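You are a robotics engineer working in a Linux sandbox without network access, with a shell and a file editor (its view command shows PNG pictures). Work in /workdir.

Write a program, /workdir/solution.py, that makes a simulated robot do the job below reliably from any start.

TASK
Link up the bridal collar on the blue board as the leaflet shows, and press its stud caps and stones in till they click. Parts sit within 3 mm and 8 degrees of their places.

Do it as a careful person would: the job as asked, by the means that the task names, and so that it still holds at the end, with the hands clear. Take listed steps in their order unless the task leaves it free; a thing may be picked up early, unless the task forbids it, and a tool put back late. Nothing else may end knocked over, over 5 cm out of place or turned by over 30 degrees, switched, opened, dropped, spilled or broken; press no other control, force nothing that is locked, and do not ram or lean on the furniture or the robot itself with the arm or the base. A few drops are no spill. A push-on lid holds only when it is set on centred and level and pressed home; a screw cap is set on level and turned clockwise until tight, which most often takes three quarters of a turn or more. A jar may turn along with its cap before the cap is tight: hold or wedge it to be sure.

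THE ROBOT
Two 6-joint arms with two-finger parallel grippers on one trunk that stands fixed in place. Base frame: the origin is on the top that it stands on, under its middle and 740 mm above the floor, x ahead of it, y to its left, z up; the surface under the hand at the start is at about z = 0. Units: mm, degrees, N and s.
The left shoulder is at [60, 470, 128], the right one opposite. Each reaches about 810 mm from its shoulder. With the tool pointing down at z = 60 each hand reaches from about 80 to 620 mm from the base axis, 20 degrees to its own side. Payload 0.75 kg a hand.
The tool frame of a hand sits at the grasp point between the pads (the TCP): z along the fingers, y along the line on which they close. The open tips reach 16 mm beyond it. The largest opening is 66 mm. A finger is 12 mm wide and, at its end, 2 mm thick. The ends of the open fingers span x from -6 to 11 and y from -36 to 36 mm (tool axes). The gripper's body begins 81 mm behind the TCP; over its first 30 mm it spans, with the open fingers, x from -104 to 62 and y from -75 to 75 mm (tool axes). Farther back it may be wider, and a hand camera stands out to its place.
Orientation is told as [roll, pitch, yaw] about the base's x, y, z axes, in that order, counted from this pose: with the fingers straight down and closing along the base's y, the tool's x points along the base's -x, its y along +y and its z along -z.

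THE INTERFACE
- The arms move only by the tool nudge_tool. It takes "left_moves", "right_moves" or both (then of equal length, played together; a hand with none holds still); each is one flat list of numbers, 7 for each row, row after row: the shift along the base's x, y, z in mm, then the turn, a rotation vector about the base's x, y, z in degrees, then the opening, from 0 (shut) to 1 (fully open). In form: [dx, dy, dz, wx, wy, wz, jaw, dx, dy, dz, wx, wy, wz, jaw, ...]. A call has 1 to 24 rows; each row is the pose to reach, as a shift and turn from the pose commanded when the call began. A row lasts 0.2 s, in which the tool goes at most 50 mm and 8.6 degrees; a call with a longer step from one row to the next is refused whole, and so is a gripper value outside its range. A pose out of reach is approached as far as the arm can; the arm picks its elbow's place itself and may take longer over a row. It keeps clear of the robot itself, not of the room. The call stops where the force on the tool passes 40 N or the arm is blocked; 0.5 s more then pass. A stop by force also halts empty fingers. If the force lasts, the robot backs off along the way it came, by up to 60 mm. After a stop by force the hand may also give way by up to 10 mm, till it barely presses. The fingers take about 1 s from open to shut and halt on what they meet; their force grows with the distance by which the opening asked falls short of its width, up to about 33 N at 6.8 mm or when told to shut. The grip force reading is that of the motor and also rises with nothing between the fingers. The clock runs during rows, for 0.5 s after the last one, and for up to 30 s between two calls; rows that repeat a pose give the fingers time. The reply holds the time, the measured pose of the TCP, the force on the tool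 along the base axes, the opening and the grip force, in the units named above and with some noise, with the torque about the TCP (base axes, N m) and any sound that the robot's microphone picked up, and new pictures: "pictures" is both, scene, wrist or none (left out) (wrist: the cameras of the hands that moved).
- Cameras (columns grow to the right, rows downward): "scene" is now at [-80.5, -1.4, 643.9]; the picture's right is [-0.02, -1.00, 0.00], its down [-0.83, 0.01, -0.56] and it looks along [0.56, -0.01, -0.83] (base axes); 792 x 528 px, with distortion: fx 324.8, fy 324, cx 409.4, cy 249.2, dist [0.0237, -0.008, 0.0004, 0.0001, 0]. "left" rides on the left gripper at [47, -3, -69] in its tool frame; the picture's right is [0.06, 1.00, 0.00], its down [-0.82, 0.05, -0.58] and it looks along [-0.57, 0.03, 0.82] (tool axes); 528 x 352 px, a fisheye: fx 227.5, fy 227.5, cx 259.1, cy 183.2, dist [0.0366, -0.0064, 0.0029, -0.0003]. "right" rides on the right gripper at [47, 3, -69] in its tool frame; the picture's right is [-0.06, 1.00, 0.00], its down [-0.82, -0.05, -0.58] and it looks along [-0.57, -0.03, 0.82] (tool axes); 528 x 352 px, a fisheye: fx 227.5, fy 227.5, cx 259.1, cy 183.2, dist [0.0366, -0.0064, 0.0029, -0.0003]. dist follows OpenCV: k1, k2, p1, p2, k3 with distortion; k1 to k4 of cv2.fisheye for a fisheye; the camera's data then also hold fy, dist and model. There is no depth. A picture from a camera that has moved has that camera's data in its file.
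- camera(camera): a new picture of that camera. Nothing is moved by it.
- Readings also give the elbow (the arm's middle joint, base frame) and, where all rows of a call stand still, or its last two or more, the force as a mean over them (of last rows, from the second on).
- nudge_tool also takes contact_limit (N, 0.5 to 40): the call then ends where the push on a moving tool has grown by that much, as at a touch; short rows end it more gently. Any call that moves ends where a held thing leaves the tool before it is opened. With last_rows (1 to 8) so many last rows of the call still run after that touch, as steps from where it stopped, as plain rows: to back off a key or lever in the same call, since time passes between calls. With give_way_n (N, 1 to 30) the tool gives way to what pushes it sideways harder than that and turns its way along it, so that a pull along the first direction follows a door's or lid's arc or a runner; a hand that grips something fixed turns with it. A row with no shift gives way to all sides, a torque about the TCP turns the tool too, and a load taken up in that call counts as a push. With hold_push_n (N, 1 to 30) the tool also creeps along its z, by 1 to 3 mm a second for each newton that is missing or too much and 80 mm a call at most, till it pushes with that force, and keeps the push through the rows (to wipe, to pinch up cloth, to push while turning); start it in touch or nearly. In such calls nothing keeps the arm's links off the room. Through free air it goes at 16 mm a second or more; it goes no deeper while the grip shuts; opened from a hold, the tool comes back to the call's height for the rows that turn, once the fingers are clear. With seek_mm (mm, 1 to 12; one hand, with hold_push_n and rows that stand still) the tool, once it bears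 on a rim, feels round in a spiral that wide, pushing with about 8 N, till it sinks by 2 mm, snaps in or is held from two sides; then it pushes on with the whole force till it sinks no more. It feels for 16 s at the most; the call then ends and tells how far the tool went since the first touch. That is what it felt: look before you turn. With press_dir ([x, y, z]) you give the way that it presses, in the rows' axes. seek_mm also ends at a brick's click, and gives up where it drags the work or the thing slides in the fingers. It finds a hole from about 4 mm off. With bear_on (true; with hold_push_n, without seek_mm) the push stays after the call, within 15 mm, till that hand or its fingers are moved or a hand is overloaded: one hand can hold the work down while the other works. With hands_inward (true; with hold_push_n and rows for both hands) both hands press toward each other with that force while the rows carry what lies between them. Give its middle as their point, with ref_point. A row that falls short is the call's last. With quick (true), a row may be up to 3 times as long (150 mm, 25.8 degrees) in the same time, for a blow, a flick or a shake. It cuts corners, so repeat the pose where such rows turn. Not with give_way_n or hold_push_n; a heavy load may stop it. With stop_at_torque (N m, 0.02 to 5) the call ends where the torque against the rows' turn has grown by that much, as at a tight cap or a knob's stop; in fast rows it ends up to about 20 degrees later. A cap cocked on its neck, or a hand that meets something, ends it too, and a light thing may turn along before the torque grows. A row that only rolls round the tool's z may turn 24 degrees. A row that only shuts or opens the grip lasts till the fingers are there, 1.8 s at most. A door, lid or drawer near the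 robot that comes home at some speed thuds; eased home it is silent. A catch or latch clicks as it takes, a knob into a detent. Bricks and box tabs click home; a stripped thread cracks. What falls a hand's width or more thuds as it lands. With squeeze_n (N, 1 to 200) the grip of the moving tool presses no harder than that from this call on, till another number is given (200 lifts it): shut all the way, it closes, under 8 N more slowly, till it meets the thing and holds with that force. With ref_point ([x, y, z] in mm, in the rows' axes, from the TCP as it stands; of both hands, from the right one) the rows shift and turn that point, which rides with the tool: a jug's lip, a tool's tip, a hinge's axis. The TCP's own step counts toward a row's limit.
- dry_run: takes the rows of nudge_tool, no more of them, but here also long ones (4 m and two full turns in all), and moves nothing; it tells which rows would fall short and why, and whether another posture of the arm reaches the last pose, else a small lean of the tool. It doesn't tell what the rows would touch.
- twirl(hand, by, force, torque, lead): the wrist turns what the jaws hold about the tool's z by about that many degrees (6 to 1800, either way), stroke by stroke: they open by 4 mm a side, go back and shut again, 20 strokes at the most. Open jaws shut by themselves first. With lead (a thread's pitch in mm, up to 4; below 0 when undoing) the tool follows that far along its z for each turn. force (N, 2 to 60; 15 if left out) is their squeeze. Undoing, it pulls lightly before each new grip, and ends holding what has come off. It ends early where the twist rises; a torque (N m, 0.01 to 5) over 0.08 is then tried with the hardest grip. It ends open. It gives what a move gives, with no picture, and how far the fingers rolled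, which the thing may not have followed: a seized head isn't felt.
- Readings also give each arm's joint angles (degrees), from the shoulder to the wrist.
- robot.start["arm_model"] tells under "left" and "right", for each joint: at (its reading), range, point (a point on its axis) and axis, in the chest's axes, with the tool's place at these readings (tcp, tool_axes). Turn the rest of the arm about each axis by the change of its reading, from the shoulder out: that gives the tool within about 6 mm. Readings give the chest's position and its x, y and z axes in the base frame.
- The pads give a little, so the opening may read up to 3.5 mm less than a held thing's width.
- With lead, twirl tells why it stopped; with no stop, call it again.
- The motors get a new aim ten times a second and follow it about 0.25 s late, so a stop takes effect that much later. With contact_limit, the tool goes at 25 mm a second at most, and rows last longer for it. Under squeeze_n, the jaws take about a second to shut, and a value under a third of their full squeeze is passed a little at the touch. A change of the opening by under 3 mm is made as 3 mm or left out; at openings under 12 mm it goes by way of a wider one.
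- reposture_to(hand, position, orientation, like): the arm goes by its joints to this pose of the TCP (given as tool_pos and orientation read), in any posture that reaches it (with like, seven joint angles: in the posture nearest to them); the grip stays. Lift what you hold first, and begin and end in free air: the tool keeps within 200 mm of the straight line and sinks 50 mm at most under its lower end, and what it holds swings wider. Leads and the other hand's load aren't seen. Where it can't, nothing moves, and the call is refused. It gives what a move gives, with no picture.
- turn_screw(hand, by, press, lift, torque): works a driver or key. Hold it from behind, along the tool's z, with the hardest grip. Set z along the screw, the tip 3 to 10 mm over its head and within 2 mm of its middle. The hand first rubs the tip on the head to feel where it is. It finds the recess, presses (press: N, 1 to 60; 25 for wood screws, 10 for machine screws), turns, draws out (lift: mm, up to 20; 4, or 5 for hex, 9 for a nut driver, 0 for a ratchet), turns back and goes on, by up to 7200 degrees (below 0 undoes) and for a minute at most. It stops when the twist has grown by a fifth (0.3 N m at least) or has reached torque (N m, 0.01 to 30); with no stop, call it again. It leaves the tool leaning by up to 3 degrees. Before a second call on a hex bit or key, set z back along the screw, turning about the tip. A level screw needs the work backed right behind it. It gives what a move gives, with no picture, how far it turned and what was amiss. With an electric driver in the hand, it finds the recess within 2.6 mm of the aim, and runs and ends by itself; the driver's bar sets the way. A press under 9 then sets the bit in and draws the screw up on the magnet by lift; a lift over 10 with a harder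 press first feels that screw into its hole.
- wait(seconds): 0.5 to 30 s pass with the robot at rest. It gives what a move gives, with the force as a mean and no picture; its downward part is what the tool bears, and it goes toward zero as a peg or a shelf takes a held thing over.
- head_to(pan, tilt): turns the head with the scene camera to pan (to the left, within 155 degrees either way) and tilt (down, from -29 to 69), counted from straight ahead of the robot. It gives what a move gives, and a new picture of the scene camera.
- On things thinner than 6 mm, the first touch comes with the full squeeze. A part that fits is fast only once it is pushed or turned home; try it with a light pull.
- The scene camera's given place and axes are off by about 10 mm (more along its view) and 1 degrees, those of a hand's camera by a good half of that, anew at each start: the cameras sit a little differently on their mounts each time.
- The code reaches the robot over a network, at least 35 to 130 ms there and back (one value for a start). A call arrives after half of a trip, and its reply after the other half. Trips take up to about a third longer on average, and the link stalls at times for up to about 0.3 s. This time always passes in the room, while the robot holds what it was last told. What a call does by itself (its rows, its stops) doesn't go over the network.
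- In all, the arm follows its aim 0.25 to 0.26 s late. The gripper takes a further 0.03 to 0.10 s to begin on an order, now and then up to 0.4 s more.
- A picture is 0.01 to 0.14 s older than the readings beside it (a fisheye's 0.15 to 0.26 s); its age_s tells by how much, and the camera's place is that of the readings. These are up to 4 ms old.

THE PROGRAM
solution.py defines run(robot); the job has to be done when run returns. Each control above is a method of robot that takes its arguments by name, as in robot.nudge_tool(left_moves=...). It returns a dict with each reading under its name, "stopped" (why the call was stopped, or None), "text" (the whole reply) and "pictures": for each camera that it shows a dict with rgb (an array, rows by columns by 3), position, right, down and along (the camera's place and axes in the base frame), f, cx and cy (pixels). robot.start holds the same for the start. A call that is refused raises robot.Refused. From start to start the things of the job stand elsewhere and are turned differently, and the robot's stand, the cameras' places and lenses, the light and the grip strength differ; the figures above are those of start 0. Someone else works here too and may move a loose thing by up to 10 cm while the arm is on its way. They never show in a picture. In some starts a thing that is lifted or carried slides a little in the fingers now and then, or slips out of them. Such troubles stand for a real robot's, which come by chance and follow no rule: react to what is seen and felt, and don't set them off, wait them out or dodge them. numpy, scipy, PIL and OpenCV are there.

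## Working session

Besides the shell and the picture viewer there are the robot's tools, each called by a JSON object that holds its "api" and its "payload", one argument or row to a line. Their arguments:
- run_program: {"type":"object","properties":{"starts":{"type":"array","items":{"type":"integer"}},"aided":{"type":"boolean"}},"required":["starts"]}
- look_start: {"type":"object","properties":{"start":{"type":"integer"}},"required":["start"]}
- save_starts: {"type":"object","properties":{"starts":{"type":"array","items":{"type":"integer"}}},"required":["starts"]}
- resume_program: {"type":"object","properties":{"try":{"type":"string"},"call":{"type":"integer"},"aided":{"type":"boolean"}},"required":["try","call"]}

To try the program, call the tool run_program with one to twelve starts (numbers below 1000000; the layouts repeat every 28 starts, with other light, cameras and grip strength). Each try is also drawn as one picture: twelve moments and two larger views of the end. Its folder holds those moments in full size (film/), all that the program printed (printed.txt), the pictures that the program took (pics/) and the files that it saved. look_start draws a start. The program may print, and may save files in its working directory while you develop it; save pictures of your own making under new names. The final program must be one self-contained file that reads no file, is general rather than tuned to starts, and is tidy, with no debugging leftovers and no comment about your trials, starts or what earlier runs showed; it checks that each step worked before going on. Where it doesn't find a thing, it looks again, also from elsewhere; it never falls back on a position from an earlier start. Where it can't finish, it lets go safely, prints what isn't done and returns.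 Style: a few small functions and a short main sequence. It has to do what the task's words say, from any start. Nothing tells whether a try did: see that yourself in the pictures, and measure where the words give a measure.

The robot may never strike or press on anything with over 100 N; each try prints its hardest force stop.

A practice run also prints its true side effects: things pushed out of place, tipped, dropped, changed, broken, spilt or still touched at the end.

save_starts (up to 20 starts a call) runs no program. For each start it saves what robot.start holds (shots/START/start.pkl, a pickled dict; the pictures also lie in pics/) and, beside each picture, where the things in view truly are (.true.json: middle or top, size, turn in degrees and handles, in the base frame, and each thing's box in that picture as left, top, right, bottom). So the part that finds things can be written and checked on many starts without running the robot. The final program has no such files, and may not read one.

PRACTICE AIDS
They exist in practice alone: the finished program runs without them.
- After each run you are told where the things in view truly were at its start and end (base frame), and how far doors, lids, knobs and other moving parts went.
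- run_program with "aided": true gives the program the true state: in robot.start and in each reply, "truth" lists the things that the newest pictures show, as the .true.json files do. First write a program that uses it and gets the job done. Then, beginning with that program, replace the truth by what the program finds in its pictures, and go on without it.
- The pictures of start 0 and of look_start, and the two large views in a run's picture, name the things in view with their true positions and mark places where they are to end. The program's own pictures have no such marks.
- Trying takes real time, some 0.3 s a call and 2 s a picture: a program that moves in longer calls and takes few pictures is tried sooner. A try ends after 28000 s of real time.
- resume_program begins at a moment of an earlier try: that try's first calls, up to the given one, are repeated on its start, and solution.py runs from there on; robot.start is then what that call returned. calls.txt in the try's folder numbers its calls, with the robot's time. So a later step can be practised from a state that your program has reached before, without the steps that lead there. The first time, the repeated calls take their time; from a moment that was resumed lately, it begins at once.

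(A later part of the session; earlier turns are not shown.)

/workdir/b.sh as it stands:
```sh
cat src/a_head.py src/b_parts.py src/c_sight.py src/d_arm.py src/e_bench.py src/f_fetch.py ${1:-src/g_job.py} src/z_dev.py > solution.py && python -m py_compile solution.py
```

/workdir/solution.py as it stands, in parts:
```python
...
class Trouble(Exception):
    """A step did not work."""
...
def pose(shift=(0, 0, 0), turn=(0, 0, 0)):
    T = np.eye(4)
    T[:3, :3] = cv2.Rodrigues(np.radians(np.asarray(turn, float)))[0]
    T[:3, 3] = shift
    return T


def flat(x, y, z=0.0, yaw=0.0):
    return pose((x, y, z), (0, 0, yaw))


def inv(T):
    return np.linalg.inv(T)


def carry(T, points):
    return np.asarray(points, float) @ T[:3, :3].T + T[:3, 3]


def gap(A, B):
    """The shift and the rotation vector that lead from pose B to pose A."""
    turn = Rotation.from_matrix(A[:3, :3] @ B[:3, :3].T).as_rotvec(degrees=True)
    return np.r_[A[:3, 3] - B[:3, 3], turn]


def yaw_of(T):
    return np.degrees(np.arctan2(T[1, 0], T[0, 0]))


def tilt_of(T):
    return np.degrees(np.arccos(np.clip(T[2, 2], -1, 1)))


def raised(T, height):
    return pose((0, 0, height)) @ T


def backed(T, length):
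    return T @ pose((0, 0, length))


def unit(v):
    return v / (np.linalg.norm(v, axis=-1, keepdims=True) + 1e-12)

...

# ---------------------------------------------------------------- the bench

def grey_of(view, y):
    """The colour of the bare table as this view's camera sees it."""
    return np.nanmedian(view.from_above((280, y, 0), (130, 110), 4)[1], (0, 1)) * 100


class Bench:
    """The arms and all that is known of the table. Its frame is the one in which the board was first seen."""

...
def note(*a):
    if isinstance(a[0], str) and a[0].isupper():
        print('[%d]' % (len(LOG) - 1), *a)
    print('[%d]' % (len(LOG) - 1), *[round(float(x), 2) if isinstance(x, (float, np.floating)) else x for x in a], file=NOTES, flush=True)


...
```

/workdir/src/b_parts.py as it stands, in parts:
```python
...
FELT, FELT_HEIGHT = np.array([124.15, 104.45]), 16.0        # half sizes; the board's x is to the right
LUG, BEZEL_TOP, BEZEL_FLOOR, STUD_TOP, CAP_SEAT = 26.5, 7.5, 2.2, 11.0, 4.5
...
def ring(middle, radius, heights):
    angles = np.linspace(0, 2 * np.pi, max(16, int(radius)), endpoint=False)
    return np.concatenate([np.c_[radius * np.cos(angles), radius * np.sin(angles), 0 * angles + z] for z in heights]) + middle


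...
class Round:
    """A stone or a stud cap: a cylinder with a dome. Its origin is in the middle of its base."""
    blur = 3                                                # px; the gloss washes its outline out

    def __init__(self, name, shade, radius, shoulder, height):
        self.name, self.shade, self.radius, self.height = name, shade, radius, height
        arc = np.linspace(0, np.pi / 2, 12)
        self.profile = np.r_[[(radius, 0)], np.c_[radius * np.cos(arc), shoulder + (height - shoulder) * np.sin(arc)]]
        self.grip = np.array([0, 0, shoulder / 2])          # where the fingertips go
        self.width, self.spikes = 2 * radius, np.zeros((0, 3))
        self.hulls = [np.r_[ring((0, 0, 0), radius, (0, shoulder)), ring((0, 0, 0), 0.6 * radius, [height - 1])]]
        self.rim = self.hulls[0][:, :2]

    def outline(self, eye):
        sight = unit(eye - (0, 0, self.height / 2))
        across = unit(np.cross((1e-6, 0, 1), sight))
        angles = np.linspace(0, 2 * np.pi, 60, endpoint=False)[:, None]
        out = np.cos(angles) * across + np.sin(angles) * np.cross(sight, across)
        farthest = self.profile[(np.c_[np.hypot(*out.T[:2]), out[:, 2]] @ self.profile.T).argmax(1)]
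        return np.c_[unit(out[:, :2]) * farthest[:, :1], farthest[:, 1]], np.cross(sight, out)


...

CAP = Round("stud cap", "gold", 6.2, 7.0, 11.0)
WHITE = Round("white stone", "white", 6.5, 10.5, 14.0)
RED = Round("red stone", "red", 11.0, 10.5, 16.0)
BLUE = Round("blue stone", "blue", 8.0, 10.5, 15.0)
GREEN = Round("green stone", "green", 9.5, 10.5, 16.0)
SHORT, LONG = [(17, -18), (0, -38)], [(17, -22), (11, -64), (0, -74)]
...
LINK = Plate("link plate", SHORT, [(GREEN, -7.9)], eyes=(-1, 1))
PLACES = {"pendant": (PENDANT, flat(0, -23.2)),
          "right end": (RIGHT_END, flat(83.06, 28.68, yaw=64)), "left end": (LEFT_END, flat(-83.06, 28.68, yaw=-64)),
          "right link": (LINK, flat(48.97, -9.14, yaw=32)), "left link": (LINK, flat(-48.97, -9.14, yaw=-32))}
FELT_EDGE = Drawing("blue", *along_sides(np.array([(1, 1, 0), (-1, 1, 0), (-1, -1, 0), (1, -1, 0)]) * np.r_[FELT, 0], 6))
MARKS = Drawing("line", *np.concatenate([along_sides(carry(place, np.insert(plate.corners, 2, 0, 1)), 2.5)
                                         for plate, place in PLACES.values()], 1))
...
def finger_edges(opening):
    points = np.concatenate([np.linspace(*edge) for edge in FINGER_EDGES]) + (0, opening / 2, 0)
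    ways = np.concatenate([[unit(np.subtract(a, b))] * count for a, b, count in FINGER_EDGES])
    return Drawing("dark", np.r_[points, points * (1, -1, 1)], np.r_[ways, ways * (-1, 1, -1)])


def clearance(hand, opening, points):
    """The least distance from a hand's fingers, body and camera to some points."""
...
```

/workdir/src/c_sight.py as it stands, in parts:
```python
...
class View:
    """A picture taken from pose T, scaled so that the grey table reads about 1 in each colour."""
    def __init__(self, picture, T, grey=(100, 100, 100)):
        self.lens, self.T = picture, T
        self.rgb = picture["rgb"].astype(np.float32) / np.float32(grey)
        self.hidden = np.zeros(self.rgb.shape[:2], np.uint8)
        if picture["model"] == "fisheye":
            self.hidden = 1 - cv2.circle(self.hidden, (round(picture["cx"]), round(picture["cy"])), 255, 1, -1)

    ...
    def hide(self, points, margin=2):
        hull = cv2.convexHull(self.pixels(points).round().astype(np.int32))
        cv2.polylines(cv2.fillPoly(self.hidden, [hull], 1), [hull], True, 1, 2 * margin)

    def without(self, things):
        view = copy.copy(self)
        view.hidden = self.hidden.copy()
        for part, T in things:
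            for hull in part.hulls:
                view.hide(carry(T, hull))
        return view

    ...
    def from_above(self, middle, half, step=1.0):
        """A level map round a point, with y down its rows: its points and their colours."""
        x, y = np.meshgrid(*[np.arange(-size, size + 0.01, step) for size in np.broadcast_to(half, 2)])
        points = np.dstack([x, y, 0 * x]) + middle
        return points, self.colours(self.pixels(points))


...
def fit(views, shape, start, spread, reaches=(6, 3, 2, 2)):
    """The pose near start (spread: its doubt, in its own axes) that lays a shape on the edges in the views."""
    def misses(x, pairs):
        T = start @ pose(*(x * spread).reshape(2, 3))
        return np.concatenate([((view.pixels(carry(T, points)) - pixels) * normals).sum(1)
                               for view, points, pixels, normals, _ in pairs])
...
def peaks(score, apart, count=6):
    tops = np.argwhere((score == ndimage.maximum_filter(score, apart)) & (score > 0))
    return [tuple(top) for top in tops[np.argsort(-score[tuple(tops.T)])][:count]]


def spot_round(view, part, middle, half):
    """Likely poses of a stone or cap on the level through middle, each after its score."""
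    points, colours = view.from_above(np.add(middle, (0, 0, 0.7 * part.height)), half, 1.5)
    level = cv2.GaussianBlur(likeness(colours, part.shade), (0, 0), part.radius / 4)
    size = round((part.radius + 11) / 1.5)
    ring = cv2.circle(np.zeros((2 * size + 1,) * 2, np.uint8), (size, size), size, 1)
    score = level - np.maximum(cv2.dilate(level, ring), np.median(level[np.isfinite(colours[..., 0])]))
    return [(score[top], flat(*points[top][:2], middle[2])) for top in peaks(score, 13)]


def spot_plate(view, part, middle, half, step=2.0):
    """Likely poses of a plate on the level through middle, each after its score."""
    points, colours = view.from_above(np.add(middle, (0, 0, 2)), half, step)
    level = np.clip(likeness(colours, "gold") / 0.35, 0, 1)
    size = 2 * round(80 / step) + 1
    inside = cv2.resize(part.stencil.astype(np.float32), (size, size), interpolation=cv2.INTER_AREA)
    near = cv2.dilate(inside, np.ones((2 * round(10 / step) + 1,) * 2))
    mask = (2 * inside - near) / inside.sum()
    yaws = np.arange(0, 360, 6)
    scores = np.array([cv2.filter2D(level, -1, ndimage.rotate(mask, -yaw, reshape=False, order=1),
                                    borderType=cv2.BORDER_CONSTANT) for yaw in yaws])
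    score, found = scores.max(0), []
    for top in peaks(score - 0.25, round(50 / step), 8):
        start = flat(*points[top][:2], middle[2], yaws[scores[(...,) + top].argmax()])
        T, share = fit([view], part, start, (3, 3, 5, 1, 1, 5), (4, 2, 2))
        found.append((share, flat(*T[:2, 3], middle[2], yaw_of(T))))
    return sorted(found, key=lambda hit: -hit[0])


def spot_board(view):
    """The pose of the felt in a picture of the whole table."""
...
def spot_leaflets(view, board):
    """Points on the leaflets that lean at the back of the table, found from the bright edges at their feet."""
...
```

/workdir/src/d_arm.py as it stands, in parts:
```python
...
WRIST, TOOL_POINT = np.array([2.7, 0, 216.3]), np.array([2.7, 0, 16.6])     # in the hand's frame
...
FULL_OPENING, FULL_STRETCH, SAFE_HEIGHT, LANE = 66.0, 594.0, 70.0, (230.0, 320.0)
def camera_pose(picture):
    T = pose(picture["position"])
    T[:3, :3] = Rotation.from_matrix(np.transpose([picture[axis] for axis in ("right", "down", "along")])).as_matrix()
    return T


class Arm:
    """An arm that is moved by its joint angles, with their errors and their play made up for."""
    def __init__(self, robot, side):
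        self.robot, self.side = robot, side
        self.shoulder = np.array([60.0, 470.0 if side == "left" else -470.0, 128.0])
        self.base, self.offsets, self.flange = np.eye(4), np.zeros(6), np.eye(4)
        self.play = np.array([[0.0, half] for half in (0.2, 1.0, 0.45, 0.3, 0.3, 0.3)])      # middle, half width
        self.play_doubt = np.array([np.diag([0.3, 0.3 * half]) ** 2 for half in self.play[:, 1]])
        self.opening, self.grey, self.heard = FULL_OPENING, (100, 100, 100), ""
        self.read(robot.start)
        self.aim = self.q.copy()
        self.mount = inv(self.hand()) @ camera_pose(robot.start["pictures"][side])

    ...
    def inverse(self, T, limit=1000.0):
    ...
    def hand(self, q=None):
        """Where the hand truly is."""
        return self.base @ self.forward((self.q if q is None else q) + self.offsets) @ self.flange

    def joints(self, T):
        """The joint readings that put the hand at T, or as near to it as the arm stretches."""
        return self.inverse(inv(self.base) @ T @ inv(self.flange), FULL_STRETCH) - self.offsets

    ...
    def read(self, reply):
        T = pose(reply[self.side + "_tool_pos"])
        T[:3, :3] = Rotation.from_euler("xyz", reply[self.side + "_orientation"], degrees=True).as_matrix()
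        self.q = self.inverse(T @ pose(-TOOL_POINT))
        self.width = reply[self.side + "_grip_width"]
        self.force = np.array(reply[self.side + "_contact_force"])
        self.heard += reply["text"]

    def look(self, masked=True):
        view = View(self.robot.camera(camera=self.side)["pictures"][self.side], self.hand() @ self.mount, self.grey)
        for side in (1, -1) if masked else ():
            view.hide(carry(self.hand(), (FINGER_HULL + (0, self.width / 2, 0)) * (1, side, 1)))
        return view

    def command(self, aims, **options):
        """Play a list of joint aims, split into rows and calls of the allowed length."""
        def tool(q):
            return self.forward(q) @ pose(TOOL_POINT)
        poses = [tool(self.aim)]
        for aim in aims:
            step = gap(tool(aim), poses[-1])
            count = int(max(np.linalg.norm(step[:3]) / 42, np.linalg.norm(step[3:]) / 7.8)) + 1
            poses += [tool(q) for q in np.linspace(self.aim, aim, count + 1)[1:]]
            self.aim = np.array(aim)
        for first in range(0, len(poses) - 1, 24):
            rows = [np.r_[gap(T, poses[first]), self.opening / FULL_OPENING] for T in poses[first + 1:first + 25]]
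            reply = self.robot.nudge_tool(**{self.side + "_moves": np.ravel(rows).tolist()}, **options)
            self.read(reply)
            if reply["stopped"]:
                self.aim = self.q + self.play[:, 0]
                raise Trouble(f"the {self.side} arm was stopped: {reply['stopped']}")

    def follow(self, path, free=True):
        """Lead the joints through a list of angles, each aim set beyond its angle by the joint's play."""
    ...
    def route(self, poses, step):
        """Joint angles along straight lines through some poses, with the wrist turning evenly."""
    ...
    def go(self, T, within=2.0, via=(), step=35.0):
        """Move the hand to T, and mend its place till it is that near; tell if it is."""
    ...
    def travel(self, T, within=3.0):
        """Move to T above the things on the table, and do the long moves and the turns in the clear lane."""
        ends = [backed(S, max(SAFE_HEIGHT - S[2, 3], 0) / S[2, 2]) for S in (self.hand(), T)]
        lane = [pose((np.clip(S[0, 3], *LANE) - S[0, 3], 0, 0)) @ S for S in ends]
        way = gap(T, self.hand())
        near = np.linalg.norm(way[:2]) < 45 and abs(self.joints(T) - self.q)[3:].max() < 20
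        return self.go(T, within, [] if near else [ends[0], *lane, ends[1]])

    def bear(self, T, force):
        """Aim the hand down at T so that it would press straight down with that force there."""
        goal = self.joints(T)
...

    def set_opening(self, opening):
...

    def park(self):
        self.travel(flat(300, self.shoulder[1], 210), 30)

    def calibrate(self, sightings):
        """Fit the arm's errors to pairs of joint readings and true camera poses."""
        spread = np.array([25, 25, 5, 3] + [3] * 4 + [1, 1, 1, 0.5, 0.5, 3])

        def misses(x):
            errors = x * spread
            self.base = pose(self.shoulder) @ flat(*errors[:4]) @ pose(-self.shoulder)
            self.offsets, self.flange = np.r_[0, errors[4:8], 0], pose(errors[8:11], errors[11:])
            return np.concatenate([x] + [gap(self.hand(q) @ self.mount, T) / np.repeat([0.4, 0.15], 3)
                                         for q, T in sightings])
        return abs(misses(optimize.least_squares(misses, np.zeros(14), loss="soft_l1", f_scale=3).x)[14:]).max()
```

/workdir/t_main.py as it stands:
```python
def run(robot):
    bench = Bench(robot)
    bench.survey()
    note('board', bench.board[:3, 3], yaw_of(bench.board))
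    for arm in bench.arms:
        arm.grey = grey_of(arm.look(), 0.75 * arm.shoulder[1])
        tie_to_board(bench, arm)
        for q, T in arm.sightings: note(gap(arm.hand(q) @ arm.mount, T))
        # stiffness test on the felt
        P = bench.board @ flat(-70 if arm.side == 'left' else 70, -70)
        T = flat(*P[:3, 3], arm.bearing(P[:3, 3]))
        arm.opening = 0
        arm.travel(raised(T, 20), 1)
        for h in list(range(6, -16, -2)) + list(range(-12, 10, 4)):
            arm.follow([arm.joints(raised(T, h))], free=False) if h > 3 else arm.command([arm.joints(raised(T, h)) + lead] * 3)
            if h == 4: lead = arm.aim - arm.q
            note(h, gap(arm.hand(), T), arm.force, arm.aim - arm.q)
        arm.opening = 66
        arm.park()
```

```bash
cd /workdir && mkdir -p old && cp -r src old/src_019 && python - <<'EOF'
def sub(path, *pairs):
    s=open(path).read()
    for a,b in pairs:
        assert s.count(a)==1,(path,a,s.count(a))
        s=s.replace(a,b)
    open(path,'w').write(s)

sub('src/b_parts.py',
("""    blur = 3                                                # px; the gloss washes its outline out

    def __init__(self, name, shade, radius, shoulder, height):
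        self.name, self.shade, self.radius, self.height = name, shade, radius, height
""","""    blur = 2.5                                              # px; the gloss washes its outline out

    def __init__(self, name, shade, contrast, radius, shoulder, height):
        self.name, self.shade, self.contrast, self.radius, self.height = name, shade, contrast, radius, height
"""),
('"gold", 6.2,','"gold", 0.45, 6.2,'),('"white", 6.5,','"white", 0.75, 6.5,'),('"red", 11.0,','"red", 0.6, 11.0,'),
('"blue", 8.0,','"blue", 0.45, 8.0,'),('"green", 9.5,','"green", 0.22, 9.5,'))
sub('src/c_sight.py',
("return [(score[top], flat(*points[top][:2], middle[2])) for top in peaks(score, 13)]",
 "return [(score[top] / part.contrast, flat(*points[top][:2], middle[2])) for top in peaks(score, 13)]"),
("    return sorted(found, key=lambda hit: -hit[0])\n","    return found\n"))
sub('src/d_arm.py',
("""        self.play = np.array([[0.0, half] for half in (0.2, 1.0, 0.45, 0.3, 0.3, 0.3)])      # middle, half width
""","""        self.play = np.array([(0, 0.2), (-0.9, 1.1), (-0.3, 0.4), (0, 0.25), (0, 0.3), (0, 0.25)])  # middle, half width
"""),
("""        self.opening, self.grey, self.heard = FULL_OPENING, (100, 100, 100), ""
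        self.read(robot.start)
        self.aim = self.q.copy()
""","""        self.opening, self.grey, self.clicks = FULL_OPENING, (100, 100, 100), 0
        self.part = self.held = self.source = None          # the part in work, its pose in the hand and where it lay
        self.read(robot.start)
        self.aim = self.q
"""),
("""        T = pose(reply[self.side + "_tool_pos"])
        T[:3, :3] = Rotation.from_euler("xyz", reply[self.side + "_orientation"], degrees=True).as_matrix()
        self.q = self.inverse(T @ pose(-TOOL_POINT))
        self.width = reply[self.side + "_grip_width"]
        self.force = np.array(reply[self.side + "_contact_force"])
        self.heard += reply["text"]
""","""        self.readings = [reply[f"{self.side}_{name}"] for name in ("tool_pos", "orientation", "joint angles")]
        T = pose(self.readings[0])
        T[:3, :3] = Rotation.from_euler("xyz", self.readings[1], degrees=True).as_matrix()
        self.q = self.inverse(T @ pose(-TOOL_POINT))
        self.width = reply[self.side + "_grip_width"]
        self.force = np.array(reply[self.side + "_contact_force"])
        heard = str(reply.get("heard"))
        self.clicks += heard.count("snap") + heard.count("click") - heard.count("pop")

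    def anchor(self):
        \"\"\"Make the pose that the arm reads its commanded pose, from which all rows count.\"\"\"
        aim, (position, orientation, angles) = self.q, self.readings
        self.read(self.robot.reposture_to(hand=self.side, position=position, orientation=orientation, like=angles))
        self.aim = aim

    def holds(self):
        return self.part is not None and self.opening == 0 and -4 < self.width - self.part.width < 1.5
"""),
("self.aim = self.q + self.play[:, 0]","self.aim = self.q"),
("""        \"\"\"Fit the arm's errors to pairs of joint readings and true camera poses.\"\"\"""","""        \"\"\"Fit the arm's errors to pairs of joint readings and true camera poses; tell if they explain these.\"\"\""""),
("""        return abs(misses(optimize.least_squares(misses, np.zeros(14), loss="soft_l1", f_scale=3).x)[14:]).max()
""","""        rest = misses(optimize.least_squares(misses, np.zeros(14), loss="soft_l1", f_scale=3).x)[14:]
        note("calibration", self.side, len(sightings), np.percentile(abs(rest), 90), abs(rest).max())
        return np.percentile(abs(rest), 90) < 4
"""))
EOF
cat > src/e_bench.py <<'EOF'

# ---------------------------------------------------------------- the bench

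def grey_of(view, y):
    """The colour of the bare table as this view's camera sees it."""
    return np.nanmedian(view.from_above((280, y, 0), (130, 110), 4)[1], (0, 1)) * 100


def on_level(T, height):
    return flat(*T[:2, 3], height, yaw_of(T))


def apart(A, B):
    return np.linalg.norm(A[:2, 3] - B[:2, 3])


class Bench:
    """The arms and all that is known of the table. Its frame is the one in which the board was first seen."""

    def __init__(self, robot):
        self.robot = robot
        self.arms = [Arm(robot, side) for side in ("left", "right")]
        self.laid, self.seated = {}, []         # the plates on the board by name; the caps and stones in them
        self.last_spot = None                   # where the part in work has left the fingers

    def make_way(self, worker=None):
        for arm in self.arms:
            if arm is not worker and apart(arm.hand(), arm.rest) + abs(arm.hand() - arm.rest)[2, 3] > 50:
                arm.travel(arm.rest, 30)

    def scene(self):
        self.make_way()
        return View(self.robot.camera(camera="scene")["pictures"]["scene"], self.scene_pose, self.scene_grey)

    def on_felt(self, T, margin=0.0):
        return (abs(carry(inv(self.board), T[:3, 3])[:2]) < FELT + margin).all()

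    def loose(self, view, part, middle, half):
        """Where a view seems to show a part lying free, on the table or on the felt; the likeliest first."""
        spot, found = spot_plate if isinstance(part, Plate) else spot_round, []
        feet = self.leaflets[self.leaflets[:, 2] == 0]
        for height in (0, FELT_HEIGHT):
            for score, T in spot(view, part, (*middle, height), half):
                behind = ((abs(feet[:, 1] - T[1, 3]) < 5) & (feet[:, 0] < T[0, 3])).any()
                used = any(apart(T, S) < 9 for _, S in [*self.laid.values(), *self.seated])
                if score > 0.55 and (self.on_felt(T) if height else not self.on_felt(T, 8)) and not behind and not used:
                    found.append((score, T))
        note("loose", part.name, [(round(s, 2), *T[:3, 3].round().tolist()) for s, T in sorted(found, key=lambda hit: -hit[0])])
        return [T for _, T in sorted(found, key=lambda hit: -hit[0])]

    def obstacles(self):
        rim = carry(self.board, np.concatenate([FELT_EDGE.points * size for size in (1.01, 1.07)]) + (0, 0, 3))
        stand = [ring((0, 0, 0), 35, range(0, 330, 15)), ring((0, 0, 0), 55, [15])]
        placed = [ring(T[:3, 3], part.radius, [part.height - 4]) for part, T in self.seated]
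        spikes = [carry(T, plate.spikes) for plate, T in self.laid.values()]
        return np.concatenate([self.leaflets, rim, carry(self.arms[0].base, np.concatenate(stand)), *placed, *spikes])

    def free_spots(self, part):
        """Poses in which a part can lie on the felt, clear of the collar and of the pins round its marks."""
        taken = [(plate, inv(mark)) for name, (plate, mark) in PLACES.items() if plate is not LINK or name in self.laid]
        for x, y, yaw in np.ndindex(23, 19, 12):
            T = flat(10 * x - 110, 10 * y - 90, 0, 30 * yaw)
            rim = carry(T, np.insert(part.rim, 2, 0, 1))
            if (abs(rim[:, :2]) < FELT - 8).all() and min(plate.distance(carry(S, rim)) for plate, S in taken) > 8:
                yield self.board @ T

    def board_in(self, view):
        """The board's pose as a close view shows it, so that the arm's last error drops out."""
        T, share = fit([view.without(self.laid.values())], MARKS, self.board, (2, 2, 0.3, 0.1, 0.1, 0.5), (5, 3, 2, 2))
        note("board in", gap(T, self.board), share)
        return on_level(T, FELT_HEIGHT) if share > 0.6 else self.board

    def refresh(self, view):
        """Measure the laid plates anew, each with all else that lies in the way blanked out."""
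        for name, (plate, T) in self.laid.items():
            rest = [thing for other, thing in self.laid.items() if other != name] + self.seated
            S, share = fit([view.without(rest)], plate, T, (1.5, 1.5, 0.3, 0.3, 0.3, 1), (5, 3, 2, 2))
            note("refresh", name, gap(S, T), share)
            if share > 0.7:
                self.laid[name] = plate, on_level(S, FELT_HEIGHT)


def survey(bench):
    """Find the board and the leaflets with the head's camera."""
    bench.make_way()
    for pan, tilt in ((0, 62), (-15, 55), (15, 55)):
        picture = bench.robot.head_to(pan=pan, tilt=tilt)["pictures"]["scene"]
        bench.scene_grey = grey_of(View(picture, camera_pose(picture)), -330)
        view = View(picture, camera_pose(picture), bench.scene_grey)
        T, share = spot_board(view)
        if share > 0.6:
            bench.board = on_level(T, FELT_HEIGHT)
            bench.scene_pose = view.T = bench.board @ inv(T) @ view.T
            bench.leaflets = spot_leaflets(view, bench.board)
            return
    raise Trouble("the blue board is not in sight")


def tie_to_fingers(arm):
    """Find where the hand's camera sits from the edges of its own fingers."""
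    view = arm.look(masked=False)
    T, share = fit([view], finger_edges(FULL_OPENING), arm.hand(), (5, 5, 7, 0.7, 0.7, 0.7), (30, 20, 10, 5, 3, 2, 2))
    note("fingers", gap(T, arm.hand()), share)
    if share > 0.7:
        arm.mount = inv(T) @ view.T
    return share > 0.7


def tie_to_board(bench, arm):
    """Look at the board from several postures and fit the arm's errors to what is seen."""
    bench.make_way()
    arm.grey = 100 * grey_of(arm.look(), 0.75 * arm.shoulder[1]) / 100
    middle, sightings, agree = bench.board[:3, 3], [], False
    distance = np.linalg.norm((middle - arm.shoulder)[:2])
    for back, aside, height, lean, roll, turn in SIGHTING_POSES:
        T = flat(*middle[:2], height, arm.bearing(middle)) @ pose((-max(back, distance - 540), aside, 0))
        T = T @ pose(turn=(0, -lean, 0)) @ pose(turn=(roll, 0, 0)) @ flat(0, 0, 0, turn)
        if clearance(T, FULL_OPENING, bench.obstacles()) < 20:
            continue
        arm.travel(T, 30)
        if not sightings and not tie_to_fingers(arm):
            continue
        view = arm.look()
        B, _ = fit([view], FELT_EDGE, bench.board, (20, 20, 20, 4, 4, 4), (45, 25, 12, 6, 3))
        B, share = fit([view], MARKS, B, (3, 3, 3, 1, 1, 1), (5, 3, 2, 2))
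        if share > 0.7:
            sightings.append((arm.q, bench.board @ inv(B) @ view.T))
            agree = arm.calibrate(sightings)
    if len(sightings) < 4 or not agree:
        raise Trouble(f"the {arm.side} camera could not be tied to the board")
    note("calibrated", arm.side, gap(arm.base, np.eye(4)), arm.offsets, gap(arm.flange, np.eye(4)))
EOF
python - <<'EOF'
def sub(path, *pairs):
    s=open(path).read()
    for a,b in pairs:
        assert s.count(a)==1,(path,a,s.count(a))
        s=s.replace(a,b)
    open(path,'w').write(s)
sub('/workdir/src/e_bench.py',
("""# ---------------------------------------------------------------- the bench

""","""# ---------------------------------------------------------------- the bench

# From where a hand looks at the board: so far back, aside and up, with so much lean, roll and turn.
SIGHTING_POSES = ((60, 0, 170, 12, 0, 0), (150, 0, 130, 30, 0, 0), (40, 50, 110, 5, -18, 30), (40, -50, 110, 5, 18, -30),
                  (0, 20, 75, 0, 0, -80), (0, -20, 75, 0, 0, 80), (20, 0, 70, 0, 0, 0), (110, 0, 220, 15, 0, 0),
                  (90, 0, 70, 35, 0, 0))


"""),
("""    return np.nanmedian(view.from_above((280, y, 0), (130, 110), 4)[1], (0, 1)) * 100
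""","""    return np.nanmedian(view.from_above((280, y, 0), (130, 110), 4)[1], (0, 1)) * view.grey
"""),
("100 * grey_of(arm.look(), 0.75 * arm.shoulder[1]) / 100","grey_of(arm.look(), 0.75 * arm.shoulder[1])"))
sub('/workdir/src/c_sight.py',("self.lens, self.T = picture, T","self.lens, self.T, self.grey = picture, T, grey"))
sub('/workdir/src/d_arm.py',
("""    def park(self):
        self.travel(flat(300, self.shoulder[1], 210), 30)

""",""),
("""        self.base, self.offsets, self.flange""","""        self.rest = flat(300, self.shoulder[1], 210)
        self.base, self.offsets, self.flange"""))
EOF
cat > src/f_fetch.py <<'EOF'

# ---------------------------------------------------------------- choosing a grasp

UNFIT = 50.0


def cheapest(options):
    return min(options, key=lambda option: option[0])


def strain(arm, hand, opening, obstacles):
    """How awkward a hand pose is; UNFIT or more where it is out of reach or touches something."""
    stretch, roll = arm.stretch(raised(hand, 15)), abs(arm.joints(hand)[5])
    out = (hand[:3, 3] - carry(arm.base, arm.shoulder))[:2]
    off_base = np.linalg.norm(out) - 100 - 35 * np.exp(-3.3 * hand[:2, 2] @ unit(out)) - 37 * min(roll / 45, 1)
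    room = min(clearance(hand, opening, obstacles), off_base)
    beyond = max(stretch - FULL_STRETCH, roll - 165, -room, 0)
    return (0.15 * max(stretch - 560, 0) + 0.006 * roll + 0.1 * np.clip(10 - room, 0, 10) ** 2 + 0.2 * tilt_of(hand)
            + (UNFIT + beyond) * (beyond > 0))


def near(points, T):
    return np.r_[points[np.linalg.norm(points - T[:3, 3], axis=1) < 280], [(0, 0, -999)]]


def best_place(arm, part, held, places, obstacles):
    """The least strain with which the held part is put at one of some places, and that place."""
    obstacles = obstacles[np.linalg.norm((obstacles - carry(places[0], part.grip))[:, :2], axis=1) > part.width / 2 + 3]
    return cheapest((strain(arm, T @ inv(held), part.width + 6, obstacles), T) for T in places)


def best_grasp(bench, arm, part, T, clutter, places, leans):
    """The strain and the pose in the hand of the best grasp on a part at T that also suits one of some places."""
    grip, obstacles = carry(T, part.grip), bench.obstacles()
    around, there = near(np.concatenate([obstacles, carry(T, part.spikes), clutter]), T), near(obstacles, bench.board)
    hands = [flat(*grip + (0, 0, lean / 15), arm.bearing(grip) + yaw) @ pose(turn=(0, side * lean, 0))
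             for lean in leans for side in {1, -1 if lean else 1} for yaw in range(0, 360, 15)]
    costs = [strain(arm, hand, part.width + 11, around) for hand in hands]
    best = np.inf, None
    for index in np.argsort(costs):
        if costs[index] < min(best[0], UNFIT) or best[1] is None:
            held = inv(hands[index]) @ T
            best = cheapest([best, (costs[index] + best_place(arm, part, held, places, there)[0], held)])
    return best


def plan(bench, arms, part, T, places, clutter=np.zeros((0, 3))):
    """The best way to take a part from T: its strain, the part's pose in the hand, the arm and where it can go then.

    That is one of its places, or else a spot on the felt from which the arm nearest to those can take it upright.
    """
    def reach(arm, S):
        return arm.stretch(S @ flat(*part.grip))
    ways = [(*best_grasp(bench, arm, part, T, clutter, places, (0, 10, 20)), arm, places)
            for arm in arms if reach(arm, places[0]) < FULL_STRETCH - 14]
    if all(way[0] > 9 for way in ways):
        taker = min(bench.arms, key=lambda arm: reach(arm, places[0]))
        spots = list(bench.free_spots(part))
        for arm in arms:
            good = sorted(spots, key=lambda S: max(reach(arm, S), reach(taker, S) + 20))[:48]
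            cost, held = best_grasp(bench, arm, part, T, clutter, good, (0, 10, 20, 28, 35))
            ways.append((cost + 7, held, arm, good))
    cost, held, arm, goals = cheapest(ways)
    note("plan", part.name, arm.side, cost, "lean", tilt_of(held), "direct" if goals is places else "relay")
    return cheapest(ways)


# ---------------------------------------------------------------- finding a part

def measure(view, part, T):
    """The pose of a part that lies near T, or None."""
    spread, least = ((3, 3, 2, 2, 2, 3), 0.7) if isinstance(part, Plate) else ((3, 3, 0, 0, 0, 0), 0.55)
    T, share = fit([view], part, T, spread)
    note("measure", part.name, gap(T, np.eye(4)), share)
    return T if share > least else None


def clutter_round(view, T):
    """Points on whatever a view shows standing near T."""
    points, colours = view.from_above(T[:3, 3] + (0, 0, 6), 45)
    odd = np.nan_to_num(colours - np.nanmedian(colours, (0, 1)))
    standing = ndimage.binary_opening((np.ptp(odd, axis=-1) > 0.22) | (odd.min(-1) > 0.35), np.ones((4, 4)))
    return points[::2, ::2][standing[::2, ::2]] + (0, 0, 6)


def guesses(bench, part):
    """Spots where a part may lie: where it left the fingers, then what the head sees, then what the hands see."""
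    if bench.last_spot is not None:
        yield on_level(bench.last_spot, FELT_HEIGHT * bench.on_felt(bench.last_spot))
    tried = []
    for _ in range(3):
        seen = bench.loose(bench.scene(), part, (290, 0), (340, 680))
        fresh = [T for T in seen if all(apart(T, S) > 20 for S in tried)][:1]
        tried += fresh
        yield from fresh
    for out, bearing in ((260, 75), (260, 25), (260, -25), (260, -75), (450, -75), (450, -55)):
        for arm in bench.arms:
            T = flat(*arm.shoulder[:2], 170, bearing * np.sign(arm.shoulder[1])) @ pose((out, 0, 0), (0, 25, 0))
            if clearance(T, FULL_OPENING, bench.obstacles()) > 20:
                yield from bench.loose(look_from(bench, arm, T), part, T[:2, 3], 180)[:1]


def look_from(bench, arm, T):
    bench.make_way(arm)
    arm.opening = FULL_OPENING
    arm.travel(T, 8)
    return arm.look()


def find(bench, part, places):
    """Look at the likely spots from close by; the arm that saw the part, the part's pose and the clutter round it."""
    for spot in guesses(bench, part):
        _, held, arm, _ = plan(bench, bench.arms, part, spot, places)
        view = look_from(bench, arm, backed(spot @ inv(held), 60))
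        for guess in bench.loose(view, part, spot[:2, 3], 100)[:2]:
            T = measure(view, part, guess)
            if T is not None:
                return arm, T, clutter_round(view.without([(part, T), *bench.laid.values()], 5), T)
    raise Trouble(f"the {part.name} was not found")


# ---------------------------------------------------------------- handling a part

def check_hold(arm, view, slack=1.2):
    """Measure the held part in the fingers; tell if the view shows it well. A stone or cap must not have slid."""
    part = arm.part
    if not arm.holds():
        raise Trouble(f"the {part.name} is not in the fingers")
    spread = (2, 1, 2, 2, 5, 4) if isinstance(part, Plate) else (1, 0.3, 0.2, 0, 0, 0)
    T, share = max((fit([view], part, arm.hand() @ arm.held, spread, reaches) for reaches in ((6, 3, 2, 2), (14, 9, 5, 3, 2))),
                   key=lambda found: found[1])
    held = inv(arm.hand()) @ T
    note("in hand", part.name, gap(held, arm.held), share, arm.width)
    if share < 0.65:
        return False
    if isinstance(part, Round) and apart(held, arm.held) > slack:
        raise Trouble(f"the {part.name} has slid in the fingers")
    arm.held = held
    return True


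def pick(arm, part, T, held):
    """Take the part at T, so that it has the pose held in the hand, and lift it."""
    arm.opening = part.width + 11
    arm.travel(backed(T @ inv(held), 20), 2)
    T = measure(arm.look(), part, T)
    if T is None:
        raise Trouble(f"the {part.name} is no longer there")
    arm.go(T @ inv(held), 1.5, step=10)
    arm.set_opening(0)
    arm.part, arm.source, arm.held = part, T, inv(arm.hand()) @ T
    note("at grasp", gap(arm.held, held))
    arm.held[1, 3] -= carry(arm.held, part.grip)[1]
    check_hold(arm, arm.look(), slack=4)
    arm.go(raised(arm.hand(), 25), 10, step=10)


def let_go(arm):
    arm.set_opening(arm.width + 8)
    arm.go(raised(arm.hand(), 30), 10, step=10)


def lower(arm, T):
    """Lower the held part toward T; how far from T it then is."""
    arm.follow(arm.route([T @ inv(arm.held)], 2.5), free=False)
    return gap(arm.hand() @ arm.held, T)


def land(arm, place, rim, tries=8):
    """Lower the held part to its place; where it meets the rim above that, try where the hole is then likeliest."""
    spots = np.mgrid[-3:3.1:0.25, -3:3.1:0.25].reshape(2, -1).T
    catch = np.exp(-((spots[:, None] - spots) ** 2).sum(-1))
    belief = np.exp(-(spots ** 2).sum(1) / 2)
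    for _ in range(tries):
        shift = spots[(catch @ belief).argmax()]
        arm.go(pose((*shift, rim + 5)) @ place @ inv(arm.held), 2.5, step=10)
        for depth in (4, 6):
            lower(arm, pose((*shift, max(rim - depth, 0) - 0.5)) @ place)
            miss = gap(arm.hand() @ arm.held, place)
            note("land", shift, miss, arm.force)
            if miss[2] < min(rim - 2, 3.5):
                return
        belief *= 1 - 0.9 * np.exp(-np.linalg.norm(spots - miss[:2], axis=1) ** 4)
    raise Trouble(f"the {arm.part.name} does not go down into its place")


def set_down(bench, arm, T):
    """Carry the held part to a free spot and leave it there."""
    arm.travel(raised(T, 24) @ inv(arm.held), 3)
    if isinstance(arm.part, Plate):
        check_hold(arm, arm.look().without(bench.laid.values()))
    arm.go(raised(T, 8) @ inv(arm.held), 3, step=10)
    lower(arm, raised(T, -1))
    let_go(arm)
    arm.part, bench.last_spot = None, T


def fetch(bench, part, places):
    """Find a part and bring it into a hand that reaches one of its places; that arm and that place."""
    for _ in range(4):
        arm, T, clutter = find(bench, part, places)
        cost, held, arm, goals = plan(bench, [arm], part, T, places, clutter)
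        bench.last_spot = T
        if cost < UNFIT:
            pick(arm, part, T, held)
            place = best_place(arm, part, arm.held, goals, bench.obstacles())[1]
            if goals is places:
                return arm, place
            set_down(bench, arm, place)
    raise Trouble(f"no hand can bring the {part.name} to its place")
EOF
cat > src/g_job.py <<'EOF'

# ---------------------------------------------------------------- the job

def place_of(bench, name, board):
    """Where a plate is to go: on its mark, or for a link over the studs as they stand."""
    plate, mark = PLACES[name]
    if plate is not LINK:
        return board @ mark
    studs = np.array([(T @ seat)[:3, 3] for other, T in bench.laid.values() for _, seat in other.studs])
    eyes = carry(board @ mark, [(-LUG, 0, 0), (LUG, 0, 0)])
    a, b = (studs[np.linalg.norm(studs - eye, axis=1).argmin()] for eye in eyes)
    note("studs apart", np.linalg.norm(a - b))
    return flat(*(a + b)[:2] / 2, FELT_HEIGHT, np.degrees(np.arctan2(*(b - a)[1::-1])))


def check_laid(bench, arm, name):
    plate, mark = PLACES[name]
    arm.set_opening(FULL_OPENING)
    view = arm.look()
    T = measure(view.without(bench.laid.values()), plate, bench.board @ mark)
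    if T is None:
        raise Trouble(f"the {name} is not seen in its place")
    miss = gap(T, bench.board_in(view.without([(plate, T)])) @ mark)
    note("laid", name, miss)
    if np.linalg.norm(miss[:2]) > 2.4 or miss[2] > 2.5 or tilt_of(T) > 3 or abs(miss[5]) > 4:
        raise Trouble(f"the {name} does not lie flat on its mark")
    bench.laid[name] = plate, on_level(T, FELT_HEIGHT)


def lay(bench, name):
    """Lay a plate between its pins, or a link over its two studs."""
    plate = PLACES[name][0]
    arm, place = fetch(bench, plate, [place_of(bench, name, bench.board)])
    arm.travel(raised(place, 28) @ inv(arm.held), 2)
    view = arm.look()
    if not check_hold(arm, view.without(bench.laid.values())):
        raise Trouble(f"the {name} is not seen well in the fingers")
    view = view.without([(plate, arm.hand() @ arm.held)])
    bench.refresh(view)
    land(arm, place_of(bench, name, bench.board_in(view)), 7.5 if plate is LINK else 4.7)
    let_go(arm)
    check_laid(bench, arm, name)


def press_home(bench, arm, part, place, clicks):
    """Press on a stone or cap with the shut fingers, harder and harder, till it has clicked."""
    tops = [raised(on_level(place, place[2, 3]), part.height) @ flat(0, 0, 0, yaw) for yaw in range(0, 360, 15)]
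    obstacles = bench.obstacles()
    top = min(tops, key=lambda T: strain(arm, T, 0, obstacles) + 0.05 * abs(gap(T, arm.hand())[5]))
    arm.opening = 0
    arm.travel(raised(top, 6), 1.5)
    for force in (4, 11, 16, 21, 26, 31):
        arm.bear(top, force)
        height = gap(arm.hand(), top)[2]
        note("bear", force, gap(arm.hand(), top), arm.force, arm.clicks - clicks)
        if abs(height) > 4 or (arm.clicks > clicks and force > 10):
            break
    arm.go(raised(top, 30), 10, step=10)
    if arm.clicks <= clicks:
        raise Trouble(f"the {part.name} has not clicked in")


def press_in(bench, name, part, seat):
    """Set a stone or cap on its seat in a laid plate and press it home."""
    arm, place = fetch(bench, part, [bench.laid[name][1] @ seat @ flat(0, 0, 0, yaw) for yaw in range(0, 360, 15)])
    aside = 30 * unit((carry(bench.board, (0, 70, 0)) - place[:3, 3])[:2])
    for shift in (aside, (0, 0)):
        hover = pose((*shift, 22)) @ place @ inv(arm.held)
        if clearance(hover, 0, bench.leaflets) > 5:
            arm.travel(hover, 2)
            view = arm.look()
            seen = check_hold(arm, view)
            bench.refresh(view.without([(part, arm.hand() @ arm.held)]))
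            if seen:
                break
    place, clicks = flat(*(bench.laid[name][1] @ seat)[:3, 3], yaw_of(place)), arm.clicks
    land(arm, place, STUD_TOP - CAP_SEAT if part is CAP else BEZEL_TOP - BEZEL_FLOOR)
    let_go(arm)
    press_home(bench, arm, part, place, clicks)
    bench.seated.append((part, place))


def tidy_up(bench):
    """Put back what a hand still holds, note where the part in work is, and take the hands clear."""
    for arm in bench.arms:
        if arm.holds():
            arm.go(raised(arm.hand(), 15), 10, step=10)
            set_down(bench, arm, arm.source)
        elif arm.part:
            arm.part, bench.last_spot = None, arm.hand() @ arm.held
        if arm.hand()[2, 3] < SAFE_HEIGHT:
            let_go(arm)
    bench.make_way()
    for arm in bench.arms:
        arm.anchor()


def persist(bench, step, *arguments, tries=6):
    """Do a step, after any trouble anew; tell if it is done."""
    for attempt in range(tries):
        try:
            if attempt:
                tidy_up(bench)
            step(bench, *arguments)
            return True
        except (Trouble, bench.robot.Refused) as why:
            note("TROUBLE", why)
    return False


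def list_steps(bench):
    steps = [("find the board", survey)]
    steps += [(f"tie the {arm.side} hand to the board", tie_to_board, arm) for arm in bench.arms]
    steps += [(f"lay the {name}", lay, name) for name in PLACES]
    for seats in ("studs", "bezels"):
        steps += [(f"press in a {part.name} on the {name}", press_in, name, part, seat)
                  for name, (plate, _) in PLACES.items() for part, seat in getattr(plate, seats)]
    return steps


def run(robot):
    bench = Bench(robot)
    persist(bench, tidy_up)
    steps = list_steps(bench)
    while steps and persist(bench, *steps[0][1:]):
        del steps[0]
        bench.last_spot = bench.arms[0].part = bench.arms[1].part = None
    persist(bench, tidy_up)
    print("Not done: " + "; ".join(step[0] for step in steps) if steps else "The collar is done.")
EOF
python - <<'EOF'
def sub(path, *pairs):
    s=open(path).read()
    for a,b in pairs:
        assert s.count(a)==1,(path,a,s.count(a))
        s=s.replace(a,b)
    open(path,'w').write(s)
sub('/workdir/src/c_sight.py',("def without(self, things):","def without(self, things, margin=2):"),("view.hide(carry(T, hull))","view.hide(carry(T, hull), margin)"))
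sub('/workdir/src/f_fetch.py',('''    """Lower the held part toward T; how far from T it then is."""
    arm.follow(arm.route([T @ inv(arm.held)], 2.5), free=False)
    return gap(arm.hand() @ arm.held, T)
''','''    arm.follow(arm.route([T @ inv(arm.held)], 2.5), free=False)
'''))
EOF
sh b.sh && wc -l solution.py
```

```text
1089 solution.py
```

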